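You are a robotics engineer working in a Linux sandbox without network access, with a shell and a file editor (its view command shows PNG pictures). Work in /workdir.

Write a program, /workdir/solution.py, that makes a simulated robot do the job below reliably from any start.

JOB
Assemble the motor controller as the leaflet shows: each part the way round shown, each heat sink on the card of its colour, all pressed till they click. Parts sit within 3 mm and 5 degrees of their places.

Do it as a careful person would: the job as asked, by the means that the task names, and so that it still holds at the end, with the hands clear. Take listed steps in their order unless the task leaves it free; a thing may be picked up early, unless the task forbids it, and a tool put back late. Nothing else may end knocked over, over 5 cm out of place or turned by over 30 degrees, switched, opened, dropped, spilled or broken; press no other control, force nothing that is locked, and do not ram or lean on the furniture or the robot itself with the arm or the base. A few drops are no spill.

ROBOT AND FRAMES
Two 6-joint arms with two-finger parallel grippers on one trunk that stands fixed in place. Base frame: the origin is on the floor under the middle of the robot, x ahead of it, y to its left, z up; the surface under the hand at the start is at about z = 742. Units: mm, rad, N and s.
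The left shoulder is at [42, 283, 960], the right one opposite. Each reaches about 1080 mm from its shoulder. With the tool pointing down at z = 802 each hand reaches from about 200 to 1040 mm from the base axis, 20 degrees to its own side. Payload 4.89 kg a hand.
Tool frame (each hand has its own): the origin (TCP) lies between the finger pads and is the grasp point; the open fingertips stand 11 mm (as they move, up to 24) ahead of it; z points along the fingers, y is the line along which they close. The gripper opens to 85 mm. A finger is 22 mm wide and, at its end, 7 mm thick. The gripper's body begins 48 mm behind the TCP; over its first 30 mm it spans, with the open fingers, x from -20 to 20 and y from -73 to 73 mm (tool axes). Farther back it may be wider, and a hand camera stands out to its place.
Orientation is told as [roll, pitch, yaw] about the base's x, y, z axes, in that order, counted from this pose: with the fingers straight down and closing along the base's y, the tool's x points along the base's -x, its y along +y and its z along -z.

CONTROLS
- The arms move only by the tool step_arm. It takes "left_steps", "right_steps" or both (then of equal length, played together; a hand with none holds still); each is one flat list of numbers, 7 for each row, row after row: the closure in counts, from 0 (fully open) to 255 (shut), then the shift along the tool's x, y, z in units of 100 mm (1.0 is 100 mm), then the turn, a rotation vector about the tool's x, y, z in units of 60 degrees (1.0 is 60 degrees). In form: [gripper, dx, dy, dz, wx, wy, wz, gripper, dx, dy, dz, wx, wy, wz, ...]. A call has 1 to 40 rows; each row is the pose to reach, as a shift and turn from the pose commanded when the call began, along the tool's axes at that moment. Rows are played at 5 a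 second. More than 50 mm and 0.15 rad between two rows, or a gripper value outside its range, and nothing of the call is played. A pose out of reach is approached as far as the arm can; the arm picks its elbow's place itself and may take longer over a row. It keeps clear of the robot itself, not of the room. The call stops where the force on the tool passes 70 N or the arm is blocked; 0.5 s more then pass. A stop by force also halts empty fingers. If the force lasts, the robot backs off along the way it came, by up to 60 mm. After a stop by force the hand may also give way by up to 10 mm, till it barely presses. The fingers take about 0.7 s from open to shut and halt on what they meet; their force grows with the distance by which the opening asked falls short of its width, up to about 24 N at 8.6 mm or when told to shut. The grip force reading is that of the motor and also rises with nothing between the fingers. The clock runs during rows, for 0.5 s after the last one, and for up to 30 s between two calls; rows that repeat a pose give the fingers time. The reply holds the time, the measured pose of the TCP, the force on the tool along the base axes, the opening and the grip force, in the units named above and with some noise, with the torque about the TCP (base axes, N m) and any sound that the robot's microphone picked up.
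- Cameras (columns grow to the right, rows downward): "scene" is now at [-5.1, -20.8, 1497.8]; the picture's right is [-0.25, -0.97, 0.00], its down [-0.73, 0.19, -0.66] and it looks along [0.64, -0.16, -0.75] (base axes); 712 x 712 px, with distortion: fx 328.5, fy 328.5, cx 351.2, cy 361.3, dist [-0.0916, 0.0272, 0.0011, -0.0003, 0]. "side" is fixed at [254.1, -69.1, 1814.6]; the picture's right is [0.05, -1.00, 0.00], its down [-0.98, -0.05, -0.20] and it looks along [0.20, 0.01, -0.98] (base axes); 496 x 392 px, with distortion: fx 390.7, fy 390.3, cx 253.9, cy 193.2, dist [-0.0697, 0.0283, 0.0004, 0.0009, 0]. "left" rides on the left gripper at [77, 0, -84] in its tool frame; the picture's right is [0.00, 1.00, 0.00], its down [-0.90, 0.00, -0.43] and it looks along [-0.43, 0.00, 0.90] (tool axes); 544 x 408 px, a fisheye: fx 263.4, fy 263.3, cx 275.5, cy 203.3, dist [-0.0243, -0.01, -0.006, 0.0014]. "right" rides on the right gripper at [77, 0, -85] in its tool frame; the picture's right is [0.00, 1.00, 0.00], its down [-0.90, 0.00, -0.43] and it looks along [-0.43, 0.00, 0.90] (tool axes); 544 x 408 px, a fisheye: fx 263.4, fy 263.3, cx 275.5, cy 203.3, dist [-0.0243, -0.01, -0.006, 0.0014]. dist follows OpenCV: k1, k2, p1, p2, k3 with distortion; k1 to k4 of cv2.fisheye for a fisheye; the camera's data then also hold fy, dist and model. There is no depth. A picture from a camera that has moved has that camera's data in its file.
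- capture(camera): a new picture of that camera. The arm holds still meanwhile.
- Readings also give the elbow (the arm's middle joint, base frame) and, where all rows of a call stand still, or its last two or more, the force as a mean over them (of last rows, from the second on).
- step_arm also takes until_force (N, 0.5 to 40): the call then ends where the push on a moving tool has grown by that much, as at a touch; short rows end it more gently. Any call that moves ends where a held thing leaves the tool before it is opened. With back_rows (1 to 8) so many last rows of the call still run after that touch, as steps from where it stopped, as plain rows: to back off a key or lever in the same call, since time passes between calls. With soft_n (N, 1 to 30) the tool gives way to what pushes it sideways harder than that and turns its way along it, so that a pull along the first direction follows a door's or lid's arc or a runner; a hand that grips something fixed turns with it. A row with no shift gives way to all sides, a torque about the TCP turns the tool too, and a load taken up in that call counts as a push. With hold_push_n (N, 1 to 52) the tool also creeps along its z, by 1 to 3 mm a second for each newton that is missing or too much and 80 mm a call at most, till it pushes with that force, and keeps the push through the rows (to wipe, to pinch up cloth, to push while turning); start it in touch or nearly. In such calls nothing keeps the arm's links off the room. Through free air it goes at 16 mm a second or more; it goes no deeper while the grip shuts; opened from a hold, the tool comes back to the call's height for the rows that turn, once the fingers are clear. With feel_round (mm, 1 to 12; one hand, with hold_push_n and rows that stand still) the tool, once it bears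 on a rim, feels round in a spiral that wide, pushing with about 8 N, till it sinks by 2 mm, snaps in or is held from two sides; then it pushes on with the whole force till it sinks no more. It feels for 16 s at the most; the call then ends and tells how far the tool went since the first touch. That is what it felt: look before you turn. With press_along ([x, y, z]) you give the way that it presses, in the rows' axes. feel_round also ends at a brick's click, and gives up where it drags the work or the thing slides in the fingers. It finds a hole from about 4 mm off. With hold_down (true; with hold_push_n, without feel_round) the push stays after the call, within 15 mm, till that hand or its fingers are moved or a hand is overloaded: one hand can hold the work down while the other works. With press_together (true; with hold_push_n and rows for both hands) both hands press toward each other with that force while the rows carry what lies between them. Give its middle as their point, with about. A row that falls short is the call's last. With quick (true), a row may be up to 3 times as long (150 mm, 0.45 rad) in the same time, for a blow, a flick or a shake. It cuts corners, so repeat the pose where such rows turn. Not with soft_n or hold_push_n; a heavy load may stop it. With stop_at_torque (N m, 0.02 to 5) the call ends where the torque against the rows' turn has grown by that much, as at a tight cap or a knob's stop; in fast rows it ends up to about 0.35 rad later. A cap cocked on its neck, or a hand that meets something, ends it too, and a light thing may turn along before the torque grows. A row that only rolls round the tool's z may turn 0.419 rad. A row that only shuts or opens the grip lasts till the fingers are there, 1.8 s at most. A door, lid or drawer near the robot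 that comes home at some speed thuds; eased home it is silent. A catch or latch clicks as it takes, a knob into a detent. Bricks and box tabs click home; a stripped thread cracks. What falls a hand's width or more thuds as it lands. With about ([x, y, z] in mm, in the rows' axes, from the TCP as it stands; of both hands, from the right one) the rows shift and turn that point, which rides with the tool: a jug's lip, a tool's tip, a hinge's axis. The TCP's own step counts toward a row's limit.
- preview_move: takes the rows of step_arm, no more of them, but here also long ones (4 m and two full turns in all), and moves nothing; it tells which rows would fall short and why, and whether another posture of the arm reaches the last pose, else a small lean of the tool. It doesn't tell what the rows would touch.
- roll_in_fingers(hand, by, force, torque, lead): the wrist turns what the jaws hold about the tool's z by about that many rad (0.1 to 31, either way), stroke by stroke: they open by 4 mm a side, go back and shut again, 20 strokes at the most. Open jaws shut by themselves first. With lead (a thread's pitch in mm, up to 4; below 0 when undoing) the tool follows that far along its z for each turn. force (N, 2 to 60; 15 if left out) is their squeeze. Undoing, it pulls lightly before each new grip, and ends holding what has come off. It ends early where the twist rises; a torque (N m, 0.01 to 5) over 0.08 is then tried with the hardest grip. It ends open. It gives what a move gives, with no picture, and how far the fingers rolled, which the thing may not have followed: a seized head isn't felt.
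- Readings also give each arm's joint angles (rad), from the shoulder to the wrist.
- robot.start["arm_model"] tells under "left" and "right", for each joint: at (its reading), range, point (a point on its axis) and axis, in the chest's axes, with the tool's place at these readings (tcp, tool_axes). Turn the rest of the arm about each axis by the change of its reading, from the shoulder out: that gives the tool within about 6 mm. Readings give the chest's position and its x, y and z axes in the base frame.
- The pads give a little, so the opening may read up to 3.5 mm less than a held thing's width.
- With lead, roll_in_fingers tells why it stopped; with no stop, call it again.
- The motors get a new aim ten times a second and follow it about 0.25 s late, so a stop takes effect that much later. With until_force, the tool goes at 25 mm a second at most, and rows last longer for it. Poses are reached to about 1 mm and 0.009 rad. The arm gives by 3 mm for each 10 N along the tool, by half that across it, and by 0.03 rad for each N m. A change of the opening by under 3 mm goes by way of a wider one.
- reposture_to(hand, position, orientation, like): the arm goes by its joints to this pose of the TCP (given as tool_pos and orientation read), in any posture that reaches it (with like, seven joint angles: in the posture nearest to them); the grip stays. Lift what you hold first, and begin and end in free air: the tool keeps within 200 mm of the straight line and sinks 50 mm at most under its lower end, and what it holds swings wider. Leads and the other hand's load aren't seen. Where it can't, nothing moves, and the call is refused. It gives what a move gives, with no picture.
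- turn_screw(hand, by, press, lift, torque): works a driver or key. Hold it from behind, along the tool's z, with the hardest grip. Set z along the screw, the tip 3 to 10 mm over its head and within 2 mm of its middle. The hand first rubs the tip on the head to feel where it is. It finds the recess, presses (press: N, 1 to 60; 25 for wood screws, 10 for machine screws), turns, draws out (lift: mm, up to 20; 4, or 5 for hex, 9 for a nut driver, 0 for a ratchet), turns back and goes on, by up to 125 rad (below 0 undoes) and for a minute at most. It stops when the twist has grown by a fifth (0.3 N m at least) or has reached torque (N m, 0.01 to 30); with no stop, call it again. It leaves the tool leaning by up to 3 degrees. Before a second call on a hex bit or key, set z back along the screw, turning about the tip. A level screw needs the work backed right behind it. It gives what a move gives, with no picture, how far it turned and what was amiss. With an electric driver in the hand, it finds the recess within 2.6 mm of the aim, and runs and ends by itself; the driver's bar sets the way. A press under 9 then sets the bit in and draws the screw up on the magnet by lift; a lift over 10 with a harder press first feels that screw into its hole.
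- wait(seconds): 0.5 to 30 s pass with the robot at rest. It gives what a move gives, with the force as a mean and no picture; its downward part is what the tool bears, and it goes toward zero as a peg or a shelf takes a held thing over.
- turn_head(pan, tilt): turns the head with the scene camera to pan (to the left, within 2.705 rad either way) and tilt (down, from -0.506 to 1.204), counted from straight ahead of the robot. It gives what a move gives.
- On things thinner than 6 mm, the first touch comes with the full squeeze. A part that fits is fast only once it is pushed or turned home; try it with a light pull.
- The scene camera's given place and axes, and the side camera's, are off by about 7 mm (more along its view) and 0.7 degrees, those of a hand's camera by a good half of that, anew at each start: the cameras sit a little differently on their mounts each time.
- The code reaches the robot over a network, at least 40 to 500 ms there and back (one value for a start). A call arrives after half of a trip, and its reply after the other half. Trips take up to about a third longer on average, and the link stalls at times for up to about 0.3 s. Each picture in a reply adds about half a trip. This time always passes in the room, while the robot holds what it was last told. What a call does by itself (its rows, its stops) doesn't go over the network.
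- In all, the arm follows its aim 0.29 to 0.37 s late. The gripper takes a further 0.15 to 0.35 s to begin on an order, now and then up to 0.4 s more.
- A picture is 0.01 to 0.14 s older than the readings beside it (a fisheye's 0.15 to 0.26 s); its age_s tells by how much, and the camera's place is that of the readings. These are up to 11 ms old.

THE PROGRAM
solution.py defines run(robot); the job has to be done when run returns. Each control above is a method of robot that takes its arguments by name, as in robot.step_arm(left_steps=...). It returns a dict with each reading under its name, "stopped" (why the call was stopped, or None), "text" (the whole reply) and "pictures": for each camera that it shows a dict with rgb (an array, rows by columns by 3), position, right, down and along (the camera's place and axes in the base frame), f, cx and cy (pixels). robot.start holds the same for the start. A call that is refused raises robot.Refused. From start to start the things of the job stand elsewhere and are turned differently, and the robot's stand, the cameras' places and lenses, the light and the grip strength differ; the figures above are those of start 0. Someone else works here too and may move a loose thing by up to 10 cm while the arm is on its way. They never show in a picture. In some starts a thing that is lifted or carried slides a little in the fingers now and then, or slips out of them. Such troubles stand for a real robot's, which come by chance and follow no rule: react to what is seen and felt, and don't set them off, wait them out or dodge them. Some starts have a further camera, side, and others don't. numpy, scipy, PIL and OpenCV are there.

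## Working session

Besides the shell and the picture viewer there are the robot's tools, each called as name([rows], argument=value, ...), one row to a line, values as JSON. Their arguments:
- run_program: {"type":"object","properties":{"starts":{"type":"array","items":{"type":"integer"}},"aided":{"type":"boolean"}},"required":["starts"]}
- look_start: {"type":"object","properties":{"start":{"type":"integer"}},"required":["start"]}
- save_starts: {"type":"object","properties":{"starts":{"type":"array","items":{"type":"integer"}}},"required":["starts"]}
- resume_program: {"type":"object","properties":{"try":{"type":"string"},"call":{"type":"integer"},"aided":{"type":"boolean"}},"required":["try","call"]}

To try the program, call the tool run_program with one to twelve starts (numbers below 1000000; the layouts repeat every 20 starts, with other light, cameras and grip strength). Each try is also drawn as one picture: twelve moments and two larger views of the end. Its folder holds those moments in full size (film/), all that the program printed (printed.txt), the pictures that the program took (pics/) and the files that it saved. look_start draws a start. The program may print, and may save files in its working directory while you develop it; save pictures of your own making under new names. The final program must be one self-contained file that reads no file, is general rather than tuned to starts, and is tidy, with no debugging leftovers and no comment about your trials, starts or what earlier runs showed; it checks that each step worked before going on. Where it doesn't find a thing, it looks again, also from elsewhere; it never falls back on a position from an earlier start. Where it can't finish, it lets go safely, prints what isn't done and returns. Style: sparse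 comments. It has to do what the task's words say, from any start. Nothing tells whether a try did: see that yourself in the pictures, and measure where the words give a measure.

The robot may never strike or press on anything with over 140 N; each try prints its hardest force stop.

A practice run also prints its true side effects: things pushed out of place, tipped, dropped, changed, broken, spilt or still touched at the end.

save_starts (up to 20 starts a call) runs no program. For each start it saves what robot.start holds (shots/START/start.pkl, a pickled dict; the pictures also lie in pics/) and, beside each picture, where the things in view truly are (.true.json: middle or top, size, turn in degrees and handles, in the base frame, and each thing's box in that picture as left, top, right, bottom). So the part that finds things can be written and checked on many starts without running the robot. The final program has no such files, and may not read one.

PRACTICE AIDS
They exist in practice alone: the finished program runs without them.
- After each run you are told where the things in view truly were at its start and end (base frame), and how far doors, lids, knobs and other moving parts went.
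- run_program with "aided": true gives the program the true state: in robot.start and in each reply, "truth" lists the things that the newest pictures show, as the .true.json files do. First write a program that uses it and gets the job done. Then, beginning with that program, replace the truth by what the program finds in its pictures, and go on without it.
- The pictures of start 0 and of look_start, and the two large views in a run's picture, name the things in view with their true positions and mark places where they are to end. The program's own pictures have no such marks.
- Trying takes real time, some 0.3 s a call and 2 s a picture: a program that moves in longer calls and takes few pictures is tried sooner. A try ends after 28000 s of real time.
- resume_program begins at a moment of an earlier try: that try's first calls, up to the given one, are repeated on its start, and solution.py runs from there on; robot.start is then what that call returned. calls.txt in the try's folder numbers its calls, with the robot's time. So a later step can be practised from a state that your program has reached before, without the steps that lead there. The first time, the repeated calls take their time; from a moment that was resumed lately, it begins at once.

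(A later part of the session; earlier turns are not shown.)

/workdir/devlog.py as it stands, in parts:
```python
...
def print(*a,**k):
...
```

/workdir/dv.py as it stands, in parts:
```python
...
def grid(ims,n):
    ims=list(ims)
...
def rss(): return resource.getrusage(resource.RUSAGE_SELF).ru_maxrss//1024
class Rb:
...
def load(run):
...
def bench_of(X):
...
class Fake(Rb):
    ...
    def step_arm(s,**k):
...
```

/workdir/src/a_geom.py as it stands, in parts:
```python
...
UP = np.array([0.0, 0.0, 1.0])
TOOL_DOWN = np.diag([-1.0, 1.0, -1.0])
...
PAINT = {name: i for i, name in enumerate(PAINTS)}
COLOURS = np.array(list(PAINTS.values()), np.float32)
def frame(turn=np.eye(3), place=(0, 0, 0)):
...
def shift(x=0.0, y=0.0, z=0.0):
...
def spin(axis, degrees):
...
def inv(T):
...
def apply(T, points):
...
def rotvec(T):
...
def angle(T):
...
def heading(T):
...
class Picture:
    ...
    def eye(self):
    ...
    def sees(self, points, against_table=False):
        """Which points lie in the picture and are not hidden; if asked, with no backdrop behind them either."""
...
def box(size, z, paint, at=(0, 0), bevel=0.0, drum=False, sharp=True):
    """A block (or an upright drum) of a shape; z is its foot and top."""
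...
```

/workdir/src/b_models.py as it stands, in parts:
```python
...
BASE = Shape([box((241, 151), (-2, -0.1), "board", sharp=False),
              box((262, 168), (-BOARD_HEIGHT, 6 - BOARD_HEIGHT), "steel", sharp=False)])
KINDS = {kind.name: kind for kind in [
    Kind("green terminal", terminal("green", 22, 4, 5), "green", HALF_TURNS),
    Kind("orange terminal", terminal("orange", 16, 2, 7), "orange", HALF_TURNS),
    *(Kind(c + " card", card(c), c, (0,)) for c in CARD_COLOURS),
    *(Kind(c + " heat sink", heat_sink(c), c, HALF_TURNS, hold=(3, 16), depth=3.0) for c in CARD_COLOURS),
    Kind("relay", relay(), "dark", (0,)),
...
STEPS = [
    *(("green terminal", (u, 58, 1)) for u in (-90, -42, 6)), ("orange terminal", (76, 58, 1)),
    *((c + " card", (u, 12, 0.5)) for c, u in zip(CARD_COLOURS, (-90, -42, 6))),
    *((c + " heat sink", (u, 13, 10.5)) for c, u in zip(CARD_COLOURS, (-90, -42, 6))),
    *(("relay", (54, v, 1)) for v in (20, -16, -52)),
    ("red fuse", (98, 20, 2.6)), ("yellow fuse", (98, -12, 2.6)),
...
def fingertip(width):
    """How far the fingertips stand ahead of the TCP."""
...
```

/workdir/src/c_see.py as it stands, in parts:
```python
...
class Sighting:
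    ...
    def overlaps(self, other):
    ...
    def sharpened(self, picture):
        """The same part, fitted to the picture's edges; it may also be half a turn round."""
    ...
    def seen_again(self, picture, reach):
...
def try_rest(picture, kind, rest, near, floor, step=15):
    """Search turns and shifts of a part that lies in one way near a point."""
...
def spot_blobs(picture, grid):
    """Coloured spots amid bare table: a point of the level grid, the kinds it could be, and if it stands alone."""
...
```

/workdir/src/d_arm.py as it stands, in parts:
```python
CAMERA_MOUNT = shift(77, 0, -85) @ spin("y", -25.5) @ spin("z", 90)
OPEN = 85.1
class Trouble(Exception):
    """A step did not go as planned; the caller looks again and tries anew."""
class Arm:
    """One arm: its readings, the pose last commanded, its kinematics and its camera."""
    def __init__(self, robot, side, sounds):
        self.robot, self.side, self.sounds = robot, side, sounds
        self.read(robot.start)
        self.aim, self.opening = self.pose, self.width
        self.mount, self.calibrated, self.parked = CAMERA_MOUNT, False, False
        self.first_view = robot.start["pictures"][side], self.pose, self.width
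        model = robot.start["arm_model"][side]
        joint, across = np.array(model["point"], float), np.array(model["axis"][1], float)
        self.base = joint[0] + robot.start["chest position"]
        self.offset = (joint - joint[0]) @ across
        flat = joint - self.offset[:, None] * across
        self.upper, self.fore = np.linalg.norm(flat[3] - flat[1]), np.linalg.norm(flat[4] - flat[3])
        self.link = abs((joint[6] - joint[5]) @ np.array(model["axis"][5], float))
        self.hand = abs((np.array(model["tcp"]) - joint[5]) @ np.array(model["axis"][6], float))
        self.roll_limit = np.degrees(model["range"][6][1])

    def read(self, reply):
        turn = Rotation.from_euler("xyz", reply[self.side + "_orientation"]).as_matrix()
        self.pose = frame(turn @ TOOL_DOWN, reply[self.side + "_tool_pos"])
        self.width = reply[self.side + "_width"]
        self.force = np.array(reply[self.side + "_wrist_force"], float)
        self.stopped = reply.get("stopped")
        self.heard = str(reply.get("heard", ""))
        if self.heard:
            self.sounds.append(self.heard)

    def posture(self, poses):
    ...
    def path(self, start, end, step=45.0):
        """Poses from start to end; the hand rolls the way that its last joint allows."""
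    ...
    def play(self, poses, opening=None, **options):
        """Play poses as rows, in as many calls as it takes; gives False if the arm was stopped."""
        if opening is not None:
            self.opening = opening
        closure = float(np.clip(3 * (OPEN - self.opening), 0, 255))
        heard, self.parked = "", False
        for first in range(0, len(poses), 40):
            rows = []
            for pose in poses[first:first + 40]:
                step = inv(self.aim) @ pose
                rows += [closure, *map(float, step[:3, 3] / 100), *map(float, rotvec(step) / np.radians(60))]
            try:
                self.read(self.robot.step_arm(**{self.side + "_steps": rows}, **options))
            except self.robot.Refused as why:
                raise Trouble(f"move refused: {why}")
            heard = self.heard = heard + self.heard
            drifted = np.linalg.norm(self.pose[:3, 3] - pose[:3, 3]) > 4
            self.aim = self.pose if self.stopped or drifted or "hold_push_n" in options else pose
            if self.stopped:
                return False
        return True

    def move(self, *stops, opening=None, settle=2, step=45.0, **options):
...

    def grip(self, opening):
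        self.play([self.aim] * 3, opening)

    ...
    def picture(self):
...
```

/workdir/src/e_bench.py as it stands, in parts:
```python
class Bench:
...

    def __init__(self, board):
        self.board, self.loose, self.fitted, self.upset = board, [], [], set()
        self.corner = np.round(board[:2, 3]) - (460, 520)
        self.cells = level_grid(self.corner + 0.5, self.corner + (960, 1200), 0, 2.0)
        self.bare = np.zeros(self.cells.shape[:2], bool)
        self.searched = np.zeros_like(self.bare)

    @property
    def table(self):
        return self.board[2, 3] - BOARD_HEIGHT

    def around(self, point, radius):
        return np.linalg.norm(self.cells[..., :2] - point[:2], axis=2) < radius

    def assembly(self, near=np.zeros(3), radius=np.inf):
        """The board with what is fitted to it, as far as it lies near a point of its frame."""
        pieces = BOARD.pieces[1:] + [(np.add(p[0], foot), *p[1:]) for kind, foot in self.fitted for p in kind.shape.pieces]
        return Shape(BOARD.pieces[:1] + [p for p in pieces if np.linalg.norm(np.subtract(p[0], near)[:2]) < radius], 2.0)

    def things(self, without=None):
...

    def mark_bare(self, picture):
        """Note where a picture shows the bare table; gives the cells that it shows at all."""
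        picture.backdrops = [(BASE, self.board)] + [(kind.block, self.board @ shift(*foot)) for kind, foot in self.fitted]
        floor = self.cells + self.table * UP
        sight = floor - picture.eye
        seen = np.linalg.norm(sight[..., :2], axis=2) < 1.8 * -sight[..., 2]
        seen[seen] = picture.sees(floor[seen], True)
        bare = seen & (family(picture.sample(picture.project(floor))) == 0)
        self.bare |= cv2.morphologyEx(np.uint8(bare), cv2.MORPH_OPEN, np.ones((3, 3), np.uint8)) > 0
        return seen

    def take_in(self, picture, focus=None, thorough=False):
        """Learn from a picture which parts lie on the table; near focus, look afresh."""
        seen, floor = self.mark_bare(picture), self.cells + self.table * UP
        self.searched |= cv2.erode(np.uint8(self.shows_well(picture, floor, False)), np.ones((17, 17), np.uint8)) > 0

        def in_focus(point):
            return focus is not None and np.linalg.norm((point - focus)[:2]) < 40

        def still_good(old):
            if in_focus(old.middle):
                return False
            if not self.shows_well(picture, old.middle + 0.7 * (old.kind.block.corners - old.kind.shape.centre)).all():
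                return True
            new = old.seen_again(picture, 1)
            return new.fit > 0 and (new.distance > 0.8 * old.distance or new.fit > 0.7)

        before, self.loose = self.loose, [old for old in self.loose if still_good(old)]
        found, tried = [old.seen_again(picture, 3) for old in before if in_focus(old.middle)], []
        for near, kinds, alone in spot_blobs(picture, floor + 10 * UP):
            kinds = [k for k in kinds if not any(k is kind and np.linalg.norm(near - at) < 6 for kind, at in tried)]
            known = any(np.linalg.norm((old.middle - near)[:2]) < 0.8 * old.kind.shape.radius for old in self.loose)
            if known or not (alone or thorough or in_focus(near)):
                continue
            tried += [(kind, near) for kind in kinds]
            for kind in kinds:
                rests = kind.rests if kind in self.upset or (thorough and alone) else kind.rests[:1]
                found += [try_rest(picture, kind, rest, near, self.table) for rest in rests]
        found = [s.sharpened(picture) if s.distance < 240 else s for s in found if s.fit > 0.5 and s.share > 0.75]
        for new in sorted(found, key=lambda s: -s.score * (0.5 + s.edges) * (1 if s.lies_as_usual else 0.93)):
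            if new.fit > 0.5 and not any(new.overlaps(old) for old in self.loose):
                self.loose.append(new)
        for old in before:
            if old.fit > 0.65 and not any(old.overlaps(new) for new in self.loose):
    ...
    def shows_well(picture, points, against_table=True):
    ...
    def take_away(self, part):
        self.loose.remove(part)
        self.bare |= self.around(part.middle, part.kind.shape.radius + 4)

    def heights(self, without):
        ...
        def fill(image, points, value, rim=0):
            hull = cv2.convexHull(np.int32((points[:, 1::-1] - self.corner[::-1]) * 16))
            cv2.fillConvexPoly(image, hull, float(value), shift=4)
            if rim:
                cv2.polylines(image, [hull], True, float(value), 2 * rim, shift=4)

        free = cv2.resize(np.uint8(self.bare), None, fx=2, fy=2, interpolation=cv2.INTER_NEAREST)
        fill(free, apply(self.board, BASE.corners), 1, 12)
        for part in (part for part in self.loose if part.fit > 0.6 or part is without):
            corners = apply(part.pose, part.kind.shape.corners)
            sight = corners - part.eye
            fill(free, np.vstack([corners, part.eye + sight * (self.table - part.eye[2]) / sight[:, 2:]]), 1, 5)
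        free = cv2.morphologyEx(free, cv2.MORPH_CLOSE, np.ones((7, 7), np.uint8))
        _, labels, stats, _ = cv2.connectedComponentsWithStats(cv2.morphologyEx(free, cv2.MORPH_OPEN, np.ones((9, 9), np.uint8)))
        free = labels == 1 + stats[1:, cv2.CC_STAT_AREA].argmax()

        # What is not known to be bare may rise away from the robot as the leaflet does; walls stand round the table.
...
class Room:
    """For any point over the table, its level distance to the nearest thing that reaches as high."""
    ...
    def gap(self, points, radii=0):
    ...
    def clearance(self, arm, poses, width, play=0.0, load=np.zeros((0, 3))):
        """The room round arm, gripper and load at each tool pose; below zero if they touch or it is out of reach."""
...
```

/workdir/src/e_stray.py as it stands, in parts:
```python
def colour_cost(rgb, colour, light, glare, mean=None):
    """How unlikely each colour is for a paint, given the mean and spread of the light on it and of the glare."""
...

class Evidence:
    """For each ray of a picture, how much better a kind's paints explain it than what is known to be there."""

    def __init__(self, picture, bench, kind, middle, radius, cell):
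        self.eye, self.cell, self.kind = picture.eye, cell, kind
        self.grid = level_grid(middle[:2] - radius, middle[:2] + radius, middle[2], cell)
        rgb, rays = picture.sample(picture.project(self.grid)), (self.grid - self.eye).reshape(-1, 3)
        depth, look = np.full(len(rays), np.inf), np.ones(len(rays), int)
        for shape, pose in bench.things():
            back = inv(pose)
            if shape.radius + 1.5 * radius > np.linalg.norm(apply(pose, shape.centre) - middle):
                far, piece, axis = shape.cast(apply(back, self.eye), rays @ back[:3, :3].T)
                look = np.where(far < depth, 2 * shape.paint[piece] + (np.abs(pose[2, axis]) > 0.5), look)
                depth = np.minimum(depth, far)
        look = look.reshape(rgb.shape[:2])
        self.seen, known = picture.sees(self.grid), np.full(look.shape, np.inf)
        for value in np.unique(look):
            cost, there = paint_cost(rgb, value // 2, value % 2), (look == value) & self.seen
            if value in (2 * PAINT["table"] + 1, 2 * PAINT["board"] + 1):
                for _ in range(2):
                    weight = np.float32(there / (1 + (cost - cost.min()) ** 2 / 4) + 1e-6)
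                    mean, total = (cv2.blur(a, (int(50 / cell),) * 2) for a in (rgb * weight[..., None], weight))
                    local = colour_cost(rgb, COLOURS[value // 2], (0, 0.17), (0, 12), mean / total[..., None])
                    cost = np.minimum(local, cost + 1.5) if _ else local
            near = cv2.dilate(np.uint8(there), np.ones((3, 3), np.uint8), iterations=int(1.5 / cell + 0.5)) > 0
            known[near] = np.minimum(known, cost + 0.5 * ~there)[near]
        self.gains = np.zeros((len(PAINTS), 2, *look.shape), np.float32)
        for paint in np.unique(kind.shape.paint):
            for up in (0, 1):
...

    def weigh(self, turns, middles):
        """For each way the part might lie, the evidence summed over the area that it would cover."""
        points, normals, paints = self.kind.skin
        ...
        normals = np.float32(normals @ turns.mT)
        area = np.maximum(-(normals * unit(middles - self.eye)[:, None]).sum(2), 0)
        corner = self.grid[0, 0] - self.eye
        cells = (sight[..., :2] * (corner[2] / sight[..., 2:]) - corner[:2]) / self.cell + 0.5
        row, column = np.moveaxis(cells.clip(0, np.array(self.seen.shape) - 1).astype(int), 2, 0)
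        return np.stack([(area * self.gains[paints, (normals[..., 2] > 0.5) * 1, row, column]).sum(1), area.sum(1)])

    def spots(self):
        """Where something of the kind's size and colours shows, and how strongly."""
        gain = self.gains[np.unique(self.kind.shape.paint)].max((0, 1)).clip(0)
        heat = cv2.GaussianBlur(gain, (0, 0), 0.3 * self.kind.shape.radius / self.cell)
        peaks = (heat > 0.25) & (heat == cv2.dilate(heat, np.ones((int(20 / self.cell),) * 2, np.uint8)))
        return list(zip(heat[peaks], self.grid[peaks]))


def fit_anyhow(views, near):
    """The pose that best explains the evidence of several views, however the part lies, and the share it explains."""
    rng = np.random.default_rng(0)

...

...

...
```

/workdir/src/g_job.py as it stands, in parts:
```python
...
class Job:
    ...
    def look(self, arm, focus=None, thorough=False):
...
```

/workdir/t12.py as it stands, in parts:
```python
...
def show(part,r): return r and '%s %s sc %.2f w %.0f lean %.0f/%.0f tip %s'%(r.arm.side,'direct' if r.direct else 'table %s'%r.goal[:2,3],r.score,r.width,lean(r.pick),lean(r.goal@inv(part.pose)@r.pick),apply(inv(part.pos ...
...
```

```bash
cd /workdir && cp -r src src_v1 && python - <<'E'
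def sub(path, *pairs):
    s=open(path).read()
    for a,b in pairs:
        assert s.count(a)==1,(path,a,s.count(a))
        s=s.replace(a,b)
    open(path,'w').write(s)
sub('src/b_models.py',("box((262, 168)","box((260.4, 166.4)"))
sub('src/e_bench.py',
('''    def mark_bare(self''','''    def needs(self, kind):
        return sum(name == kind.name for name, _ in STEPS) - sum(other is kind for other, _ in self.fitted)

    def on_plate(self, points, margin):
        return (np.abs(apply(inv(self.board), points)[..., :2]) < BASE.high[:2] + margin).all(-1)

    def mark_bare(self'''),
('''    def take_in(self, picture, focus=None, thorough=False):''','''    def take_in(self, picture, focus=None):'''),
('''        def still_good(old):
            if in_focus(old.middle):
                return False
            if not self.shows_well(picture, old.middle + 0.7 * (old.kind.block.corners - old.kind.shape.centre)).all():
                return True
            new = old.seen_again(picture, 1)
            return new.fit > 0 and (new.distance > 0.8 * old.distance or new.fit > 0.7)

        before, self.loose = self.loose, [old for old in self.loose if still_good(old)]
        found, tried = [old.seen_again(picture, 3) for old in before if in_focus(old.middle)], []
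        for near, kinds, alone in spot_blobs(picture, floor + 10 * UP):
            kinds = [k for k in kinds if not any(k is kind and np.linalg.norm(near - at) < 6 for kind, at in tried)]
            known = any(np.linalg.norm((old.middle - near)[:2]) < 0.8 * old.kind.shape.radius for old in self.loose)
            if known or not (alone or thorough or in_focus(near)):
                continue
            tried += [(kind, near) for kind in kinds]
            for kind in kinds:
                rests = kind.rests if kind in self.upset or (thorough and alone) else kind.rests[:1]
                found += [try_rest(picture, kind, rest, near, self.table) for rest in rests]
        found = [s.sharpened(picture) if s.distance < 240 else s for s in found if s.fit > 0.5 and s.share > 0.75]
        for new in sorted(found, key=lambda s: -s.score * (0.5 + s.edges) * (1 if s.lies_as_usual else 0.93)):
            if new.fit > 0.5 and not any(new.overlaps(old) for old in self.loose):
                self.loose.append(new)
''','''        before, self.loose, weak, found, tried = [old for old in self.loose if self.needs(old.kind)], [], [], [], []
        for old in before:
            if in_focus(old.middle):
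                found.append(old.seen_again(picture, 3))
            elif not self.shows_well(picture, old.middle + 0.7 * (old.kind.block.corners - old.kind.shape.centre)).all():
                self.loose.append(old)
            elif (new := old.seen_again(picture, 1)).fit > 0 and (new.distance > 0.8 * old.distance or new.fit > 0.7):
                (self.loose if old.fit > 0.72 else weak).append(old)
        for near, kinds, alone in spot_blobs(picture, floor + 10 * UP):
            if any(np.linalg.norm((old.middle - near)[:2]) < 0.8 * old.kind.shape.radius for old in self.loose):
                continue
            for kind in filter(self.needs, kinds):
                repeat = any(other is kind and np.linalg.norm(near - place) < 6 for other, place in tried)
                if not repeat and (alone or in_focus(near) or kind in self.upset):
                    tried.append((kind, near))
                    rests = kind.rests if kind in self.upset else kind.rests[:1]
                    found += [try_rest(picture, kind, rest, near, self.table) for rest in rests]
        found = [s.sharpened(picture) if s.distance < 240 else s for s in found if s.fit > 0.5 and s.share > 0.75]
        for new in sorted(found + weak, key=lambda s: -s.score * (0.5 + s.edges) * (1 if s.lies_as_usual else 0.93)):
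            leans = self.on_plate(apply(new.pose, new.kind.shape.corners), -1.5).any()
            if new.fit > 0.5 and not leans and not any(new.overlaps(old) for old in self.loose):
                self.loose.append(new)
'''),
('''        self.loose.remove(part)
''','''        self.loose = [other for other in self.loose if other is not part]
'''),
('''        for part in (part for part in self.loose if part.fit > 0.6 or part is without):''',
 '''        for part in [part for part in self.loose if part.fit > 0.6] + [without] * bool(without):'''),
)
sub('src/e_stray.py',
('''    def __init__(self, picture, bench, kind, middle, radius, cell):''','''    def __init__(self, picture, bench, kind, middle, radius, cell):'''),
('''        self.seen, known = picture.sees(self.grid), np.full(look.shape, np.inf)
''','''        self.seen, known = picture.sees(self.grid), colour_cost(rgb, COLOURS[PAINT["pink"]], (0.85, 0.2), (5, 12))
'''),
('''                for _ in range(2):
                    weight = np.float32(there / (1 + (cost - cost.min()) ** 2 / 4) + 1e-6)
                    mean, total = (cv2.blur(a, (int(50 / cell),) * 2) for a in (rgb * weight[..., None], weight))
                    local = colour_cost(rgb, COLOURS[value // 2], (0, 0.17), (0, 12), mean / total[..., None])
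                    cost = np.minimum(local, cost + 1.5) if _ else local
''','''                cost = surface_cost(rgb, value // 2, there, cost, int(50 / cell))
                cost = np.minimum(surface_cost(rgb, value // 2, there, cost, int(50 / cell)), cost + 1.5)
'''),
('''class Evidence:''','''def surface_cost(rgb, paint, there, cost, span):
    """The same for a wide surface, whose colour is taken from the likely pixels round about."""
    weight = np.float32(there / (1 + (cost - cost.min()) ** 2 / 4) + 1e-6)
    mean, total = (cv2.blur(image, (span, span)) for image in (rgb * weight[..., None], weight))
    return colour_cost(rgb, COLOURS[paint], (0, 0.17), (0, 12), mean / total[..., None])


class Evidence:'''),
('''    def weigh(self, turns, middles):''','''    def cells(self, sight):
        corner = self.grid[0, 0] - self.eye
        cells = (sight[..., :2] * (corner[2] / sight[..., 2:]) - corner[:2]) / self.cell + 0.5
        return tuple(np.moveaxis(cells.clip(0, np.array(self.seen.shape) - 1).astype(int), -1, 0))

    def weigh(self, turns, middles):'''),
('''        corner = self.grid[0, 0] - self.eye
        cells = (sight[..., :2] * (corner[2] / sight[..., 2:]) - corner[:2]) / self.cell + 0.5
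        row, column = np.moveaxis(cells.clip(0, np.array(self.seen.shape) - 1).astype(int), 2, 0)
        return np.stack([(area * self.gains[paints, (normals[..., 2] > 0.5) * 1, row, column]).sum(1), area.sum(1)])

    def spots(self):
        """Where something of the kind's size and colours shows, and how strongly."""
        gain = self.gains[np.unique(self.kind.shape.paint)].max((0, 1)).clip(0)
        heat = cv2.GaussianBlur(gain, (0, 0), 0.3 * self.kind.shape.radius / self.cell)
        peaks = (heat > 0.25) & (heat == cv2.dilate(heat, np.ones((int(20 / self.cell),) * 2, np.uint8)))
        return list(zip(heat[peaks], self.grid[peaks]))
''','''        gains = self.gains[(paints, (normals[..., 2] > 0.5) * 1, *self.cells(sight))]
        return np.stack([(area * gains).sum(1), area.sum(1)])

    def heat(self, points):
        """How strongly something of the kind's size and colours shows at each point."""
        gain = self.gains[np.unique(self.kind.shape.paint)].max((0, 1)).clip(0)
        return cv2.GaussianBlur(gain, (0, 0), 0.3 * self.kind.shape.radius / self.cell)[self.cells(points - self.eye)]
'''),
('''def fit_anyhow(views, near):
    """The pose that best explains the evidence of several views, however the part lies, and the share it explains."""
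''','''class Stray:
    """A part that lies anyhow, on the board or leaning on something; fit is the share of it that the views bear out."""

    def __init__(self, views, near):
        self.kind, self.eye = views[0].kind, views[0].eye
        self.pose, self.fit = fit_anyhow(views, near)
        self.middle = apply(self.pose, self.kind.shape.centre)


def fit_anyhow(views, near):
'''),
)
sub('src/d_arm.py',
('''        """Play poses as rows, in as many calls as it takes; gives False if the arm was stopped."""
        if opening is not None:
            self.opening = opening
        closure = float(np.clip(3 * (OPEN - self.opening), 0, 255))
        heard, self.parked = "", False
        for first in range(0, len(poses), 40):
            rows = []
            for pose in poses[first:first + 40]:
                step = inv(self.aim) @ pose
                rows += [closure, *map(float, step[:3, 3] / 100), *map(float, rotvec(step) / np.radians(60))]
            try:
                self.read(self.robot.step_arm(**{self.side + "_steps": rows}, **options))
            except self.robot.Refused as why:
                raise Trouble(f"move refused: {why}")
            heard = self.heard = heard + self.heard
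            drifted = np.linalg.norm(self.pose[:3, 3] - pose[:3, 3]) > 4
            self.aim = self.pose if self.stopped or drifted or "hold_push_n" in options else pose
            if self.stopped:
                return False
        return True
''','''        """Play poses as rows, in as many calls as it takes; gives False if the arm was stopped."""
        self.opening, self.parked = self.opening if opening is None else opening, False
        closure, rows = float(np.clip(3 * (OPEN - self.opening), 0, 255)), []
        for pose in poses[:40]:
            step = inv(self.aim) @ pose
            rows += [closure, *map(float, step[:3, 3] / 100), *map(float, rotvec(step) / np.radians(60))]
        try:
            self.read(self.robot.step_arm(**{self.side + "_steps": rows}, **options))
        except self.robot.Refused as why:
            raise Trouble(f"move refused: {why}")
        drifted = np.linalg.norm(self.pose[:3, 3] - pose[:3, 3]) > 4
        self.aim = self.pose if self.stopped or drifted or "hold_push_n" in options else pose
        if len(poses) > 40 and not self.stopped:
            return self.play(self.path(self.aim, poses[40]) + poses[41:], **options)
        return not self.stopped
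'''),
('''        self.force = np.array(reply[self.side + "_wrist_force"], float)
        self.stopped = reply.get("stopped")
        self.heard = str(reply.get("heard", ""))
        if self.heard:
            self.sounds.append(self.heard)
''','''        self.stopped = reply.get("stopped")
        self.sounds.append(str(reply.get("heard", "")))
'''),
('''self.mount, self.calibrated, self.parked = CAMERA_MOUNT, False, False''','''self.mount, self.calibrated, self.parked = CAMERA_MOUNT, False, False'''),
('''    def grip(self, opening):''','''    @property
    def holds(self):
        return self.opening == 0 and self.width > 1

    def grip(self, opening):'''),
)
E
cat > src/f_plan.py <<'E'


PLAY = 1.8
CLOSINGS = spin("z", 90), np.eye(4), spin("x", 90)


def raised(poses, by):
    return shift(0, 0, by) @ poses


class Grips:
    """The ways to hold a part across one of its axes: their width, tool poses in its frame and their merit.

    With a tilt the grip is a rough one, round the whole part, which turns by `square` as the pads shut on it.
    """

    def __init__(self, kind, axis, tilt=None):
        self.rough, fine = tilt is not None, kind.rests[0][2, 2] < 0.9
        low, high = (kind.shape.low, kind.shape.high) if self.rough else (kind.hold_low, kind.hold_high)
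        centred, askew = shift(*(low + high) / 2) @ CLOSINGS[axis], spin("xz", tilt or (0, 0))
        half = np.abs((high - low) / 2 @ centred[:3, :3])
        self.width = 2 * half @ np.abs(askew[:3, 1]) + 2 * self.rough
        self.square = centred @ inv(askew) @ inv(centred)
        tip = fingertip(self.width)
        across = (-0.2, 0, 0.2) if kind.round else np.linspace(-1, 1, 15)
        face = np.array([(a * half[0], 0, b * half[2]) for a in across for b in np.linspace(-1, 1, 9)])
        leans = np.arange(-180, 180, 15 if self.rough else 5 if fine else 7.5)
        turns = [spin("z", flip) @ spin("y", lean) @ frame(TOOL_DOWN) for flip in (0, 180) for lean in leans]
        offsets = (0,) if kind.round else range(-12, 13, 3) if self.rough else range(-10, 11) if fine else range(-6, 7, 3)
        poses = np.array(turns)[:, None] @ np.array([shift(x, 0, depth - tip) for x in offsets for depth in range(-3, 13)])
        cover, merit = np.zeros((2, *poses.shape[:2]))
        for i, some in enumerate(poses):
            local = (face - some[:, None, :3, 3]) @ some[:, :3, :3]
            beyond = np.stack([np.abs(local[..., 0]) - 6, local[..., 2] - tip + 5])
            inside = 5 - np.linalg.norm(beyond.clip(0), axis=0) - beyond.max(0).clip(None, 0)
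            touch = np.clip(inside / 1.5 if fine else (inside - 1.2) / 3.3, 0, 1)
            cover[i] = touch.mean(1)
            merit[i] = -np.abs(touch @ face[:, 0]) / (touch.sum(1) + 1e-6) / 12
            merit[i] -= 0.01 * np.abs(local[..., 0].mean(1)) + 0.005 * (tip - local[..., 2].mean(1))
        merit += np.sqrt(cover / cover.max())
        keep = merit > (0.2 if fine else 0.1 if self.rough else 0.4)
        self.poses = centred @ askew @ poses[keep]
        self.merit = merit[keep] - 0.6 * (self.width > 44.5) - angle(askew) / 60 - 0.4 * (axis not in kind.axes)


grips_on = functools.lru_cache(40)(Grips)


class Plan:
    """One arm takes a part with the tool at pick and brings the part to goal: its seat if direct, else the table."""

    def __init__(self, score, arm, grips, pick, goal, direct):
        self.score, self.arm, self.grips, self.pick, self.goal, self.direct = score, arm, grips, pick, goal, direct
        self.width = grips.width

    @property
    def looks(self):
        """Tool poses near the pick from which the camera sees the part."""
        return raised(self.pick, 25) @ shift(0, 0, -50), raised(self.pick, 50) @ shift(0, 0, -10)


class Planner:
    """Weighs the grips on one part: where it lies, in its seat, and where it could be set down between."""

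    def __init__(self, bench, part, arms):
        self.bench, self.part, self.kind, self.arms = bench, part, part.kind, arms
        self.room = Room(bench, part)
        self.ways = [(arm, grips_on(self.kind, axis)) for arm in arms for axis in self.kind.axes]

    def ease(self, arm, poses, width, so_far, seated=False):
        """How easy each tool pose is; minus infinity if it will not do."""
        lean = np.degrees(np.arccos(np.clip(-poses[:, 2, 2], -1, 1)))
        score = np.full(len(poses), -np.inf)
        ok = np.flatnonzero((lean < (48 if seated else 72)) & np.isfinite(so_far))
        room = self.room.clearance(arm, raised(poses[ok], 0.5 * seated), width, PLAY)
        ok, room = ok[room >= 1], room[room >= 1]
        spare = self.room.clearance(arm, raised(poses[ok], -2), width, PLAY) >= 1
        score[ok] = 0.1 * np.minimum(room, 4) + 0.2 * spare - (1.2 if seated else 0.5) * (lean[ok] / 60) ** 2 - lean[ok] / 300
        return score

    def taking(self, arm, grips, pose, wanted):
        """For each grip its best tool pose on a part that lies at pose, and the score of that."""
        picks = np.array([pose @ spin("z", turn) @ grips.poses for turn in (self.kind.turns if self.kind.round else (0,))])
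        scores = np.array([self.ease(arm, poses, grips.width, wanted) for poses in picks])
        scores += 0.03 * picks[:, :, :3, 0] @ arm.aim[:3, 0]
        best = scores.argmax(0), np.arange(len(grips.poses))
        bother = 0.15 * arm.parked + 0.25 * (arm is not self.arms[0]) + 0.2 * (not arm.calibrated)
        return picks[best], scores[best] + grips.merit - bother

    def direct(self, pose, seats, seatings):
        plans = []
        for (arm, grips), seating in zip(self.ways, seatings):
            picks, scores = self.taking(arm, grips, pose, seating.max(0))
            scores = scores + seating + 0.02 * np.array([((seat @ grips.poses) * picks)[:, :3, 0].sum(1) for seat in seats])
            seat, i = np.unravel_index(scores.argmax(), scores.shape)
            goal = seats[seat] @ grips.poses[i] @ inv(picks[i]) @ pose
            plans.append(Plan(scores[seat, i], arm, grips, picks[i], goal, True))
        return max(plans, key=lambda plan: plan.score)

    def clear_spots(self, count):
        """Open places on the table within reach of both arms."""
        cells = self.bench.cells[::5, ::5] + (self.bench.table + 2) * UP
        inland = 2 * cv2.distanceTransform(np.uint8(self.bench.bare), cv2.DIST_L2, 3)[::5, ::5]
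        worth = np.minimum(self.room.gap(cells), 80) - 0.1 * np.linalg.norm(cells[..., :2] - (500, -50), axis=2)
        worth[inland < self.kind.shape.radius + 20] = -np.inf
        for _ in range(count):
            spot = cells.reshape(-1, 3)[worth.argmax()]
            worth[np.linalg.norm(cells - spot, axis=2) < 90] = -np.inf
            yield shift(spot[0], spot[1], self.bench.table)

    def by_table(self, ways, goals):
        """The best way to set the part down at one of the goals, each with its worth; or None."""
        takings = [(arm, grips, *self.taking(arm, grips, self.part.pose, grips.merit)) for arm, grips in ways]
        takings = sorted(takings, key=lambda taking: -taking[3].max())[:4]
        best, enough = None, -np.inf
        for worth, goal in sorted(goals, key=lambda pair: -pair[0]):
            for arm, grips, picks, scores in takings if worth > enough else ():
                there = goal @ grips.square @ inv(self.part.pose) @ picks
                scores = scores + self.ease(arm, raised(there, 3 * grips.rough), grips.width, scores) + worth
                if scores.max() > (best.score if best else -np.inf):
                    best, enough = Plan(scores.max(), arm, grips, picks[scores.argmax()], goal, False), worth - 0.3
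        return best

    def clear_away(self):
        """A rough grip from any side that brings the part to an open place, or None."""
        tilts = [(a, b) for a in (0, -18, 18) for b in (0, -18, 18)]
        axes = (1, 2) if self.kind.round else (0, 1, 2)
        level = [axis for axis in axes if abs(self.part.pose[2, axis]) < 0.85 or self.kind.round and axis == 1]
        ways = [(arm, grips_on(self.kind, axis, tilt)) for arm in self.arms for axis in level for tilt in tilts]
        rests = [rest @ spin("z", turn) for rest in self.kind.rests for turn in self.kind.turns]
        rests = sorted(rests, key=lambda rest: -rest[2, :3] @ self.part.pose[2, :3])[:3]
        return self.by_table(ways, [(rest[2, :3] @ self.part.pose[2, :3], spot @ spin("z", yaw) @ rest)
                                    for spot in self.clear_spots(2) for yaw in range(0, 360, 45) for rest in rests])

    def choose(self, foot, reluctance):
        """The best plan to fit the part, or else to set it down so that it is easier to fit; or None."""
        seats = [self.bench.board @ shift(*foot) @ spin("z", turn) for turn in self.kind.turns]
        seatings = [np.array([self.ease(arm, seat @ grips.poses, grips.width, grips.merit, True) for seat in seats])
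                    for arm, grips in self.ways]
        plan, usual, now = self.direct(self.part.pose, seats, seatings), self.kind.rests[0], self.part.pose[2, 2]
        if plan.score >= (0.5 if usual[2, 2] < 0.9 else 1.5) - reluctance:
            return plan
        rests = [rest for rest in self.kind.rests if rest is usual or rest[2, 2] > now + 0.5]
        goals = [spot @ spin("z", yaw) @ rest for spot in self.clear_spots(3) for yaw in range(0, 360, 45) for rest in rests]
        goals = [(max(self.direct(goal, seats, seatings).score, goal[2, 2] - 4 if goal[2, 2] > now + 0.5 else -np.inf), goal)
                 for goal in goals]
        better = self.by_table(self.ways, [pair for pair in goals if pair[0] > plan.score + reluctance])
        return better or (plan if np.isfinite(plan.score) else self.clear_away())
E
cat > t16.py <<'E'
from dv import *
from t12 import show
for run,name,at,step in (('013_start2','relay',(897,-399),12),('013_start2','red fuse',(885,-474),13),('013_start3','green terminal',(838,-426),2),('013_start3','red fuse',(750,-268),13),('013_start15','red fuse',(710,-332),13),('013_start4','red heat sink',None,7)):
    LOG,X=load(run); del LOG
    b=bench_of(X); R=Rb(int(run.split('start')[1])); arms=[Arm(R,s,[]) for s in ('right','left')]; arms[0].calibrated=True; arms[1].parked=True
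    P=[p for p in b.loose if p.kind.name==name and (at is None or np.linalg.norm(p.middle[:2]-at)<30)]
    print(run,name,[(p.middle,p.pose[2,:3],round(heading(p.pose)),round(p.fit,2)) for p in P])
    if not P: continue
    part=P[0]; b.fitted=[(KINDS[n],f) for n,f in STEPS[:step]]
    t=time.time(); print('   ',show(part,Planner(b,part,arms).choose(STEPS[step][1],.4)),'%.1f'%(time.time()-t),rss())
    t=time.time(); r=Planner(b,part,arms).clear_away(); print('   ',show(part,r),r and round(angle(r.grips.square)),'%.1f'%(time.time()-t),rss())
E
python t16.py; cat runs/013*/trace.txt | grep "grip moved" | sed 's/.*moved//; s/[][]/ /g' | python -c "
import sys,numpy as np
a=np.array([list(map(float,l.split())) for l in sys.stdin]); print(len(a),a.mean(0),a.std(0),np.abs(a).max(0))"
```

```text
013_start2 relay [(array([ 896.46, -399.45,  756.48]), array([0., 0., 1.]), -55, np.float64(0.88))]
    right direct sc 2.08 w 22 lean 0/0 tip [ 0.  0. 11.] 0.8 208
    right table [495.5 -49.5] sc 3.15 w 24 lean 0/0 tip [0.   0.   3.05] 0 2.4 209
013_start2 red fuse [(array([ 884.74, -474.01,  744.5 ]), array([0.  , 1.  , 0.05]), -55, np.float64(0.94))]
    right table [486.01  40.5 ] sc 1.61 w 18 lean 18/18 tip [-0.    0.07 16.82] 8.1 227
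    right table [495.5  -40.01] sc 2.13 w 21 lean 18/18 tip [-0.    0.97  9.24] 0 1.6 240
013_start3 green terminal [(array([ 835.95, -424.77,  752.64]), array([0., 0., 1.]), 15, np.float64(0.71))]
    right direct sc 1.90 w 22 lean 0/0 tip [ 0.   0.  11.5] 0.8 276
    right table [395.5 -49.5] sc 3.05 w 24 lean 0/0 tip [0.   0.   2.55] 0 2.6 276
013_start3 red fuse [(array([ 749.68, -267.65,  744.16]), array([0.  , 1.  , 0.05]), 0, np.float64(0.95))]
    right table [466.01  60.5 ] sc 1.90 w 18 lean 2/2 tip [-0.   -1.   12.61] 4.8 277
    right table [395.5  -40.01] sc 2.55 w 21 lean 3/3 tip [-0.  -1.   9.5] 0 0.9 277
013_start15 red fuse [(array([ 709.44, -335.85,  744.09]), array([0.  , 1.  , 0.06]), 179, np.float64(0.81))]
    right table [556.01  10.5 ] sc 0.71 w 18 lean 33/33 tip [ 0.    2.73 13.43] 4.0 277
    right table [495.5  -40.01] sc 2.02 w 21 lean 12/12 tip [0.   0.4  0.29] 0 0.8 277
013_start4 red heat sink [(array([494.8 ,  13.74, 757.29]), array([ 1., -0.,  0.]), 95, np.float64(0.94)), (array([ 805.23, -329.23,  750.29]), array([ 0.,  0., -1.]), -180, np.float64(0.62))]
    right table [495.5 -49.5] sc 2.72 w 20 lean 52/38 tip [-5.42  0.    7.36] 1.4 277
    right table [503.5 -49.5] sc 2.85 w 22 lean 0/0 tip [-12.  -0.   8.] 0 4.2 277
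146 [-0.10616438  0.11643836  0.09863014 -0.00410959 -0.06232877  0.06780822] [0.56619647 0.20806591 0.4502642  0.17236339 1.10621782 0.1747542 ] [1.5 0.8 1.4 0.6 4.2 0.7]
```

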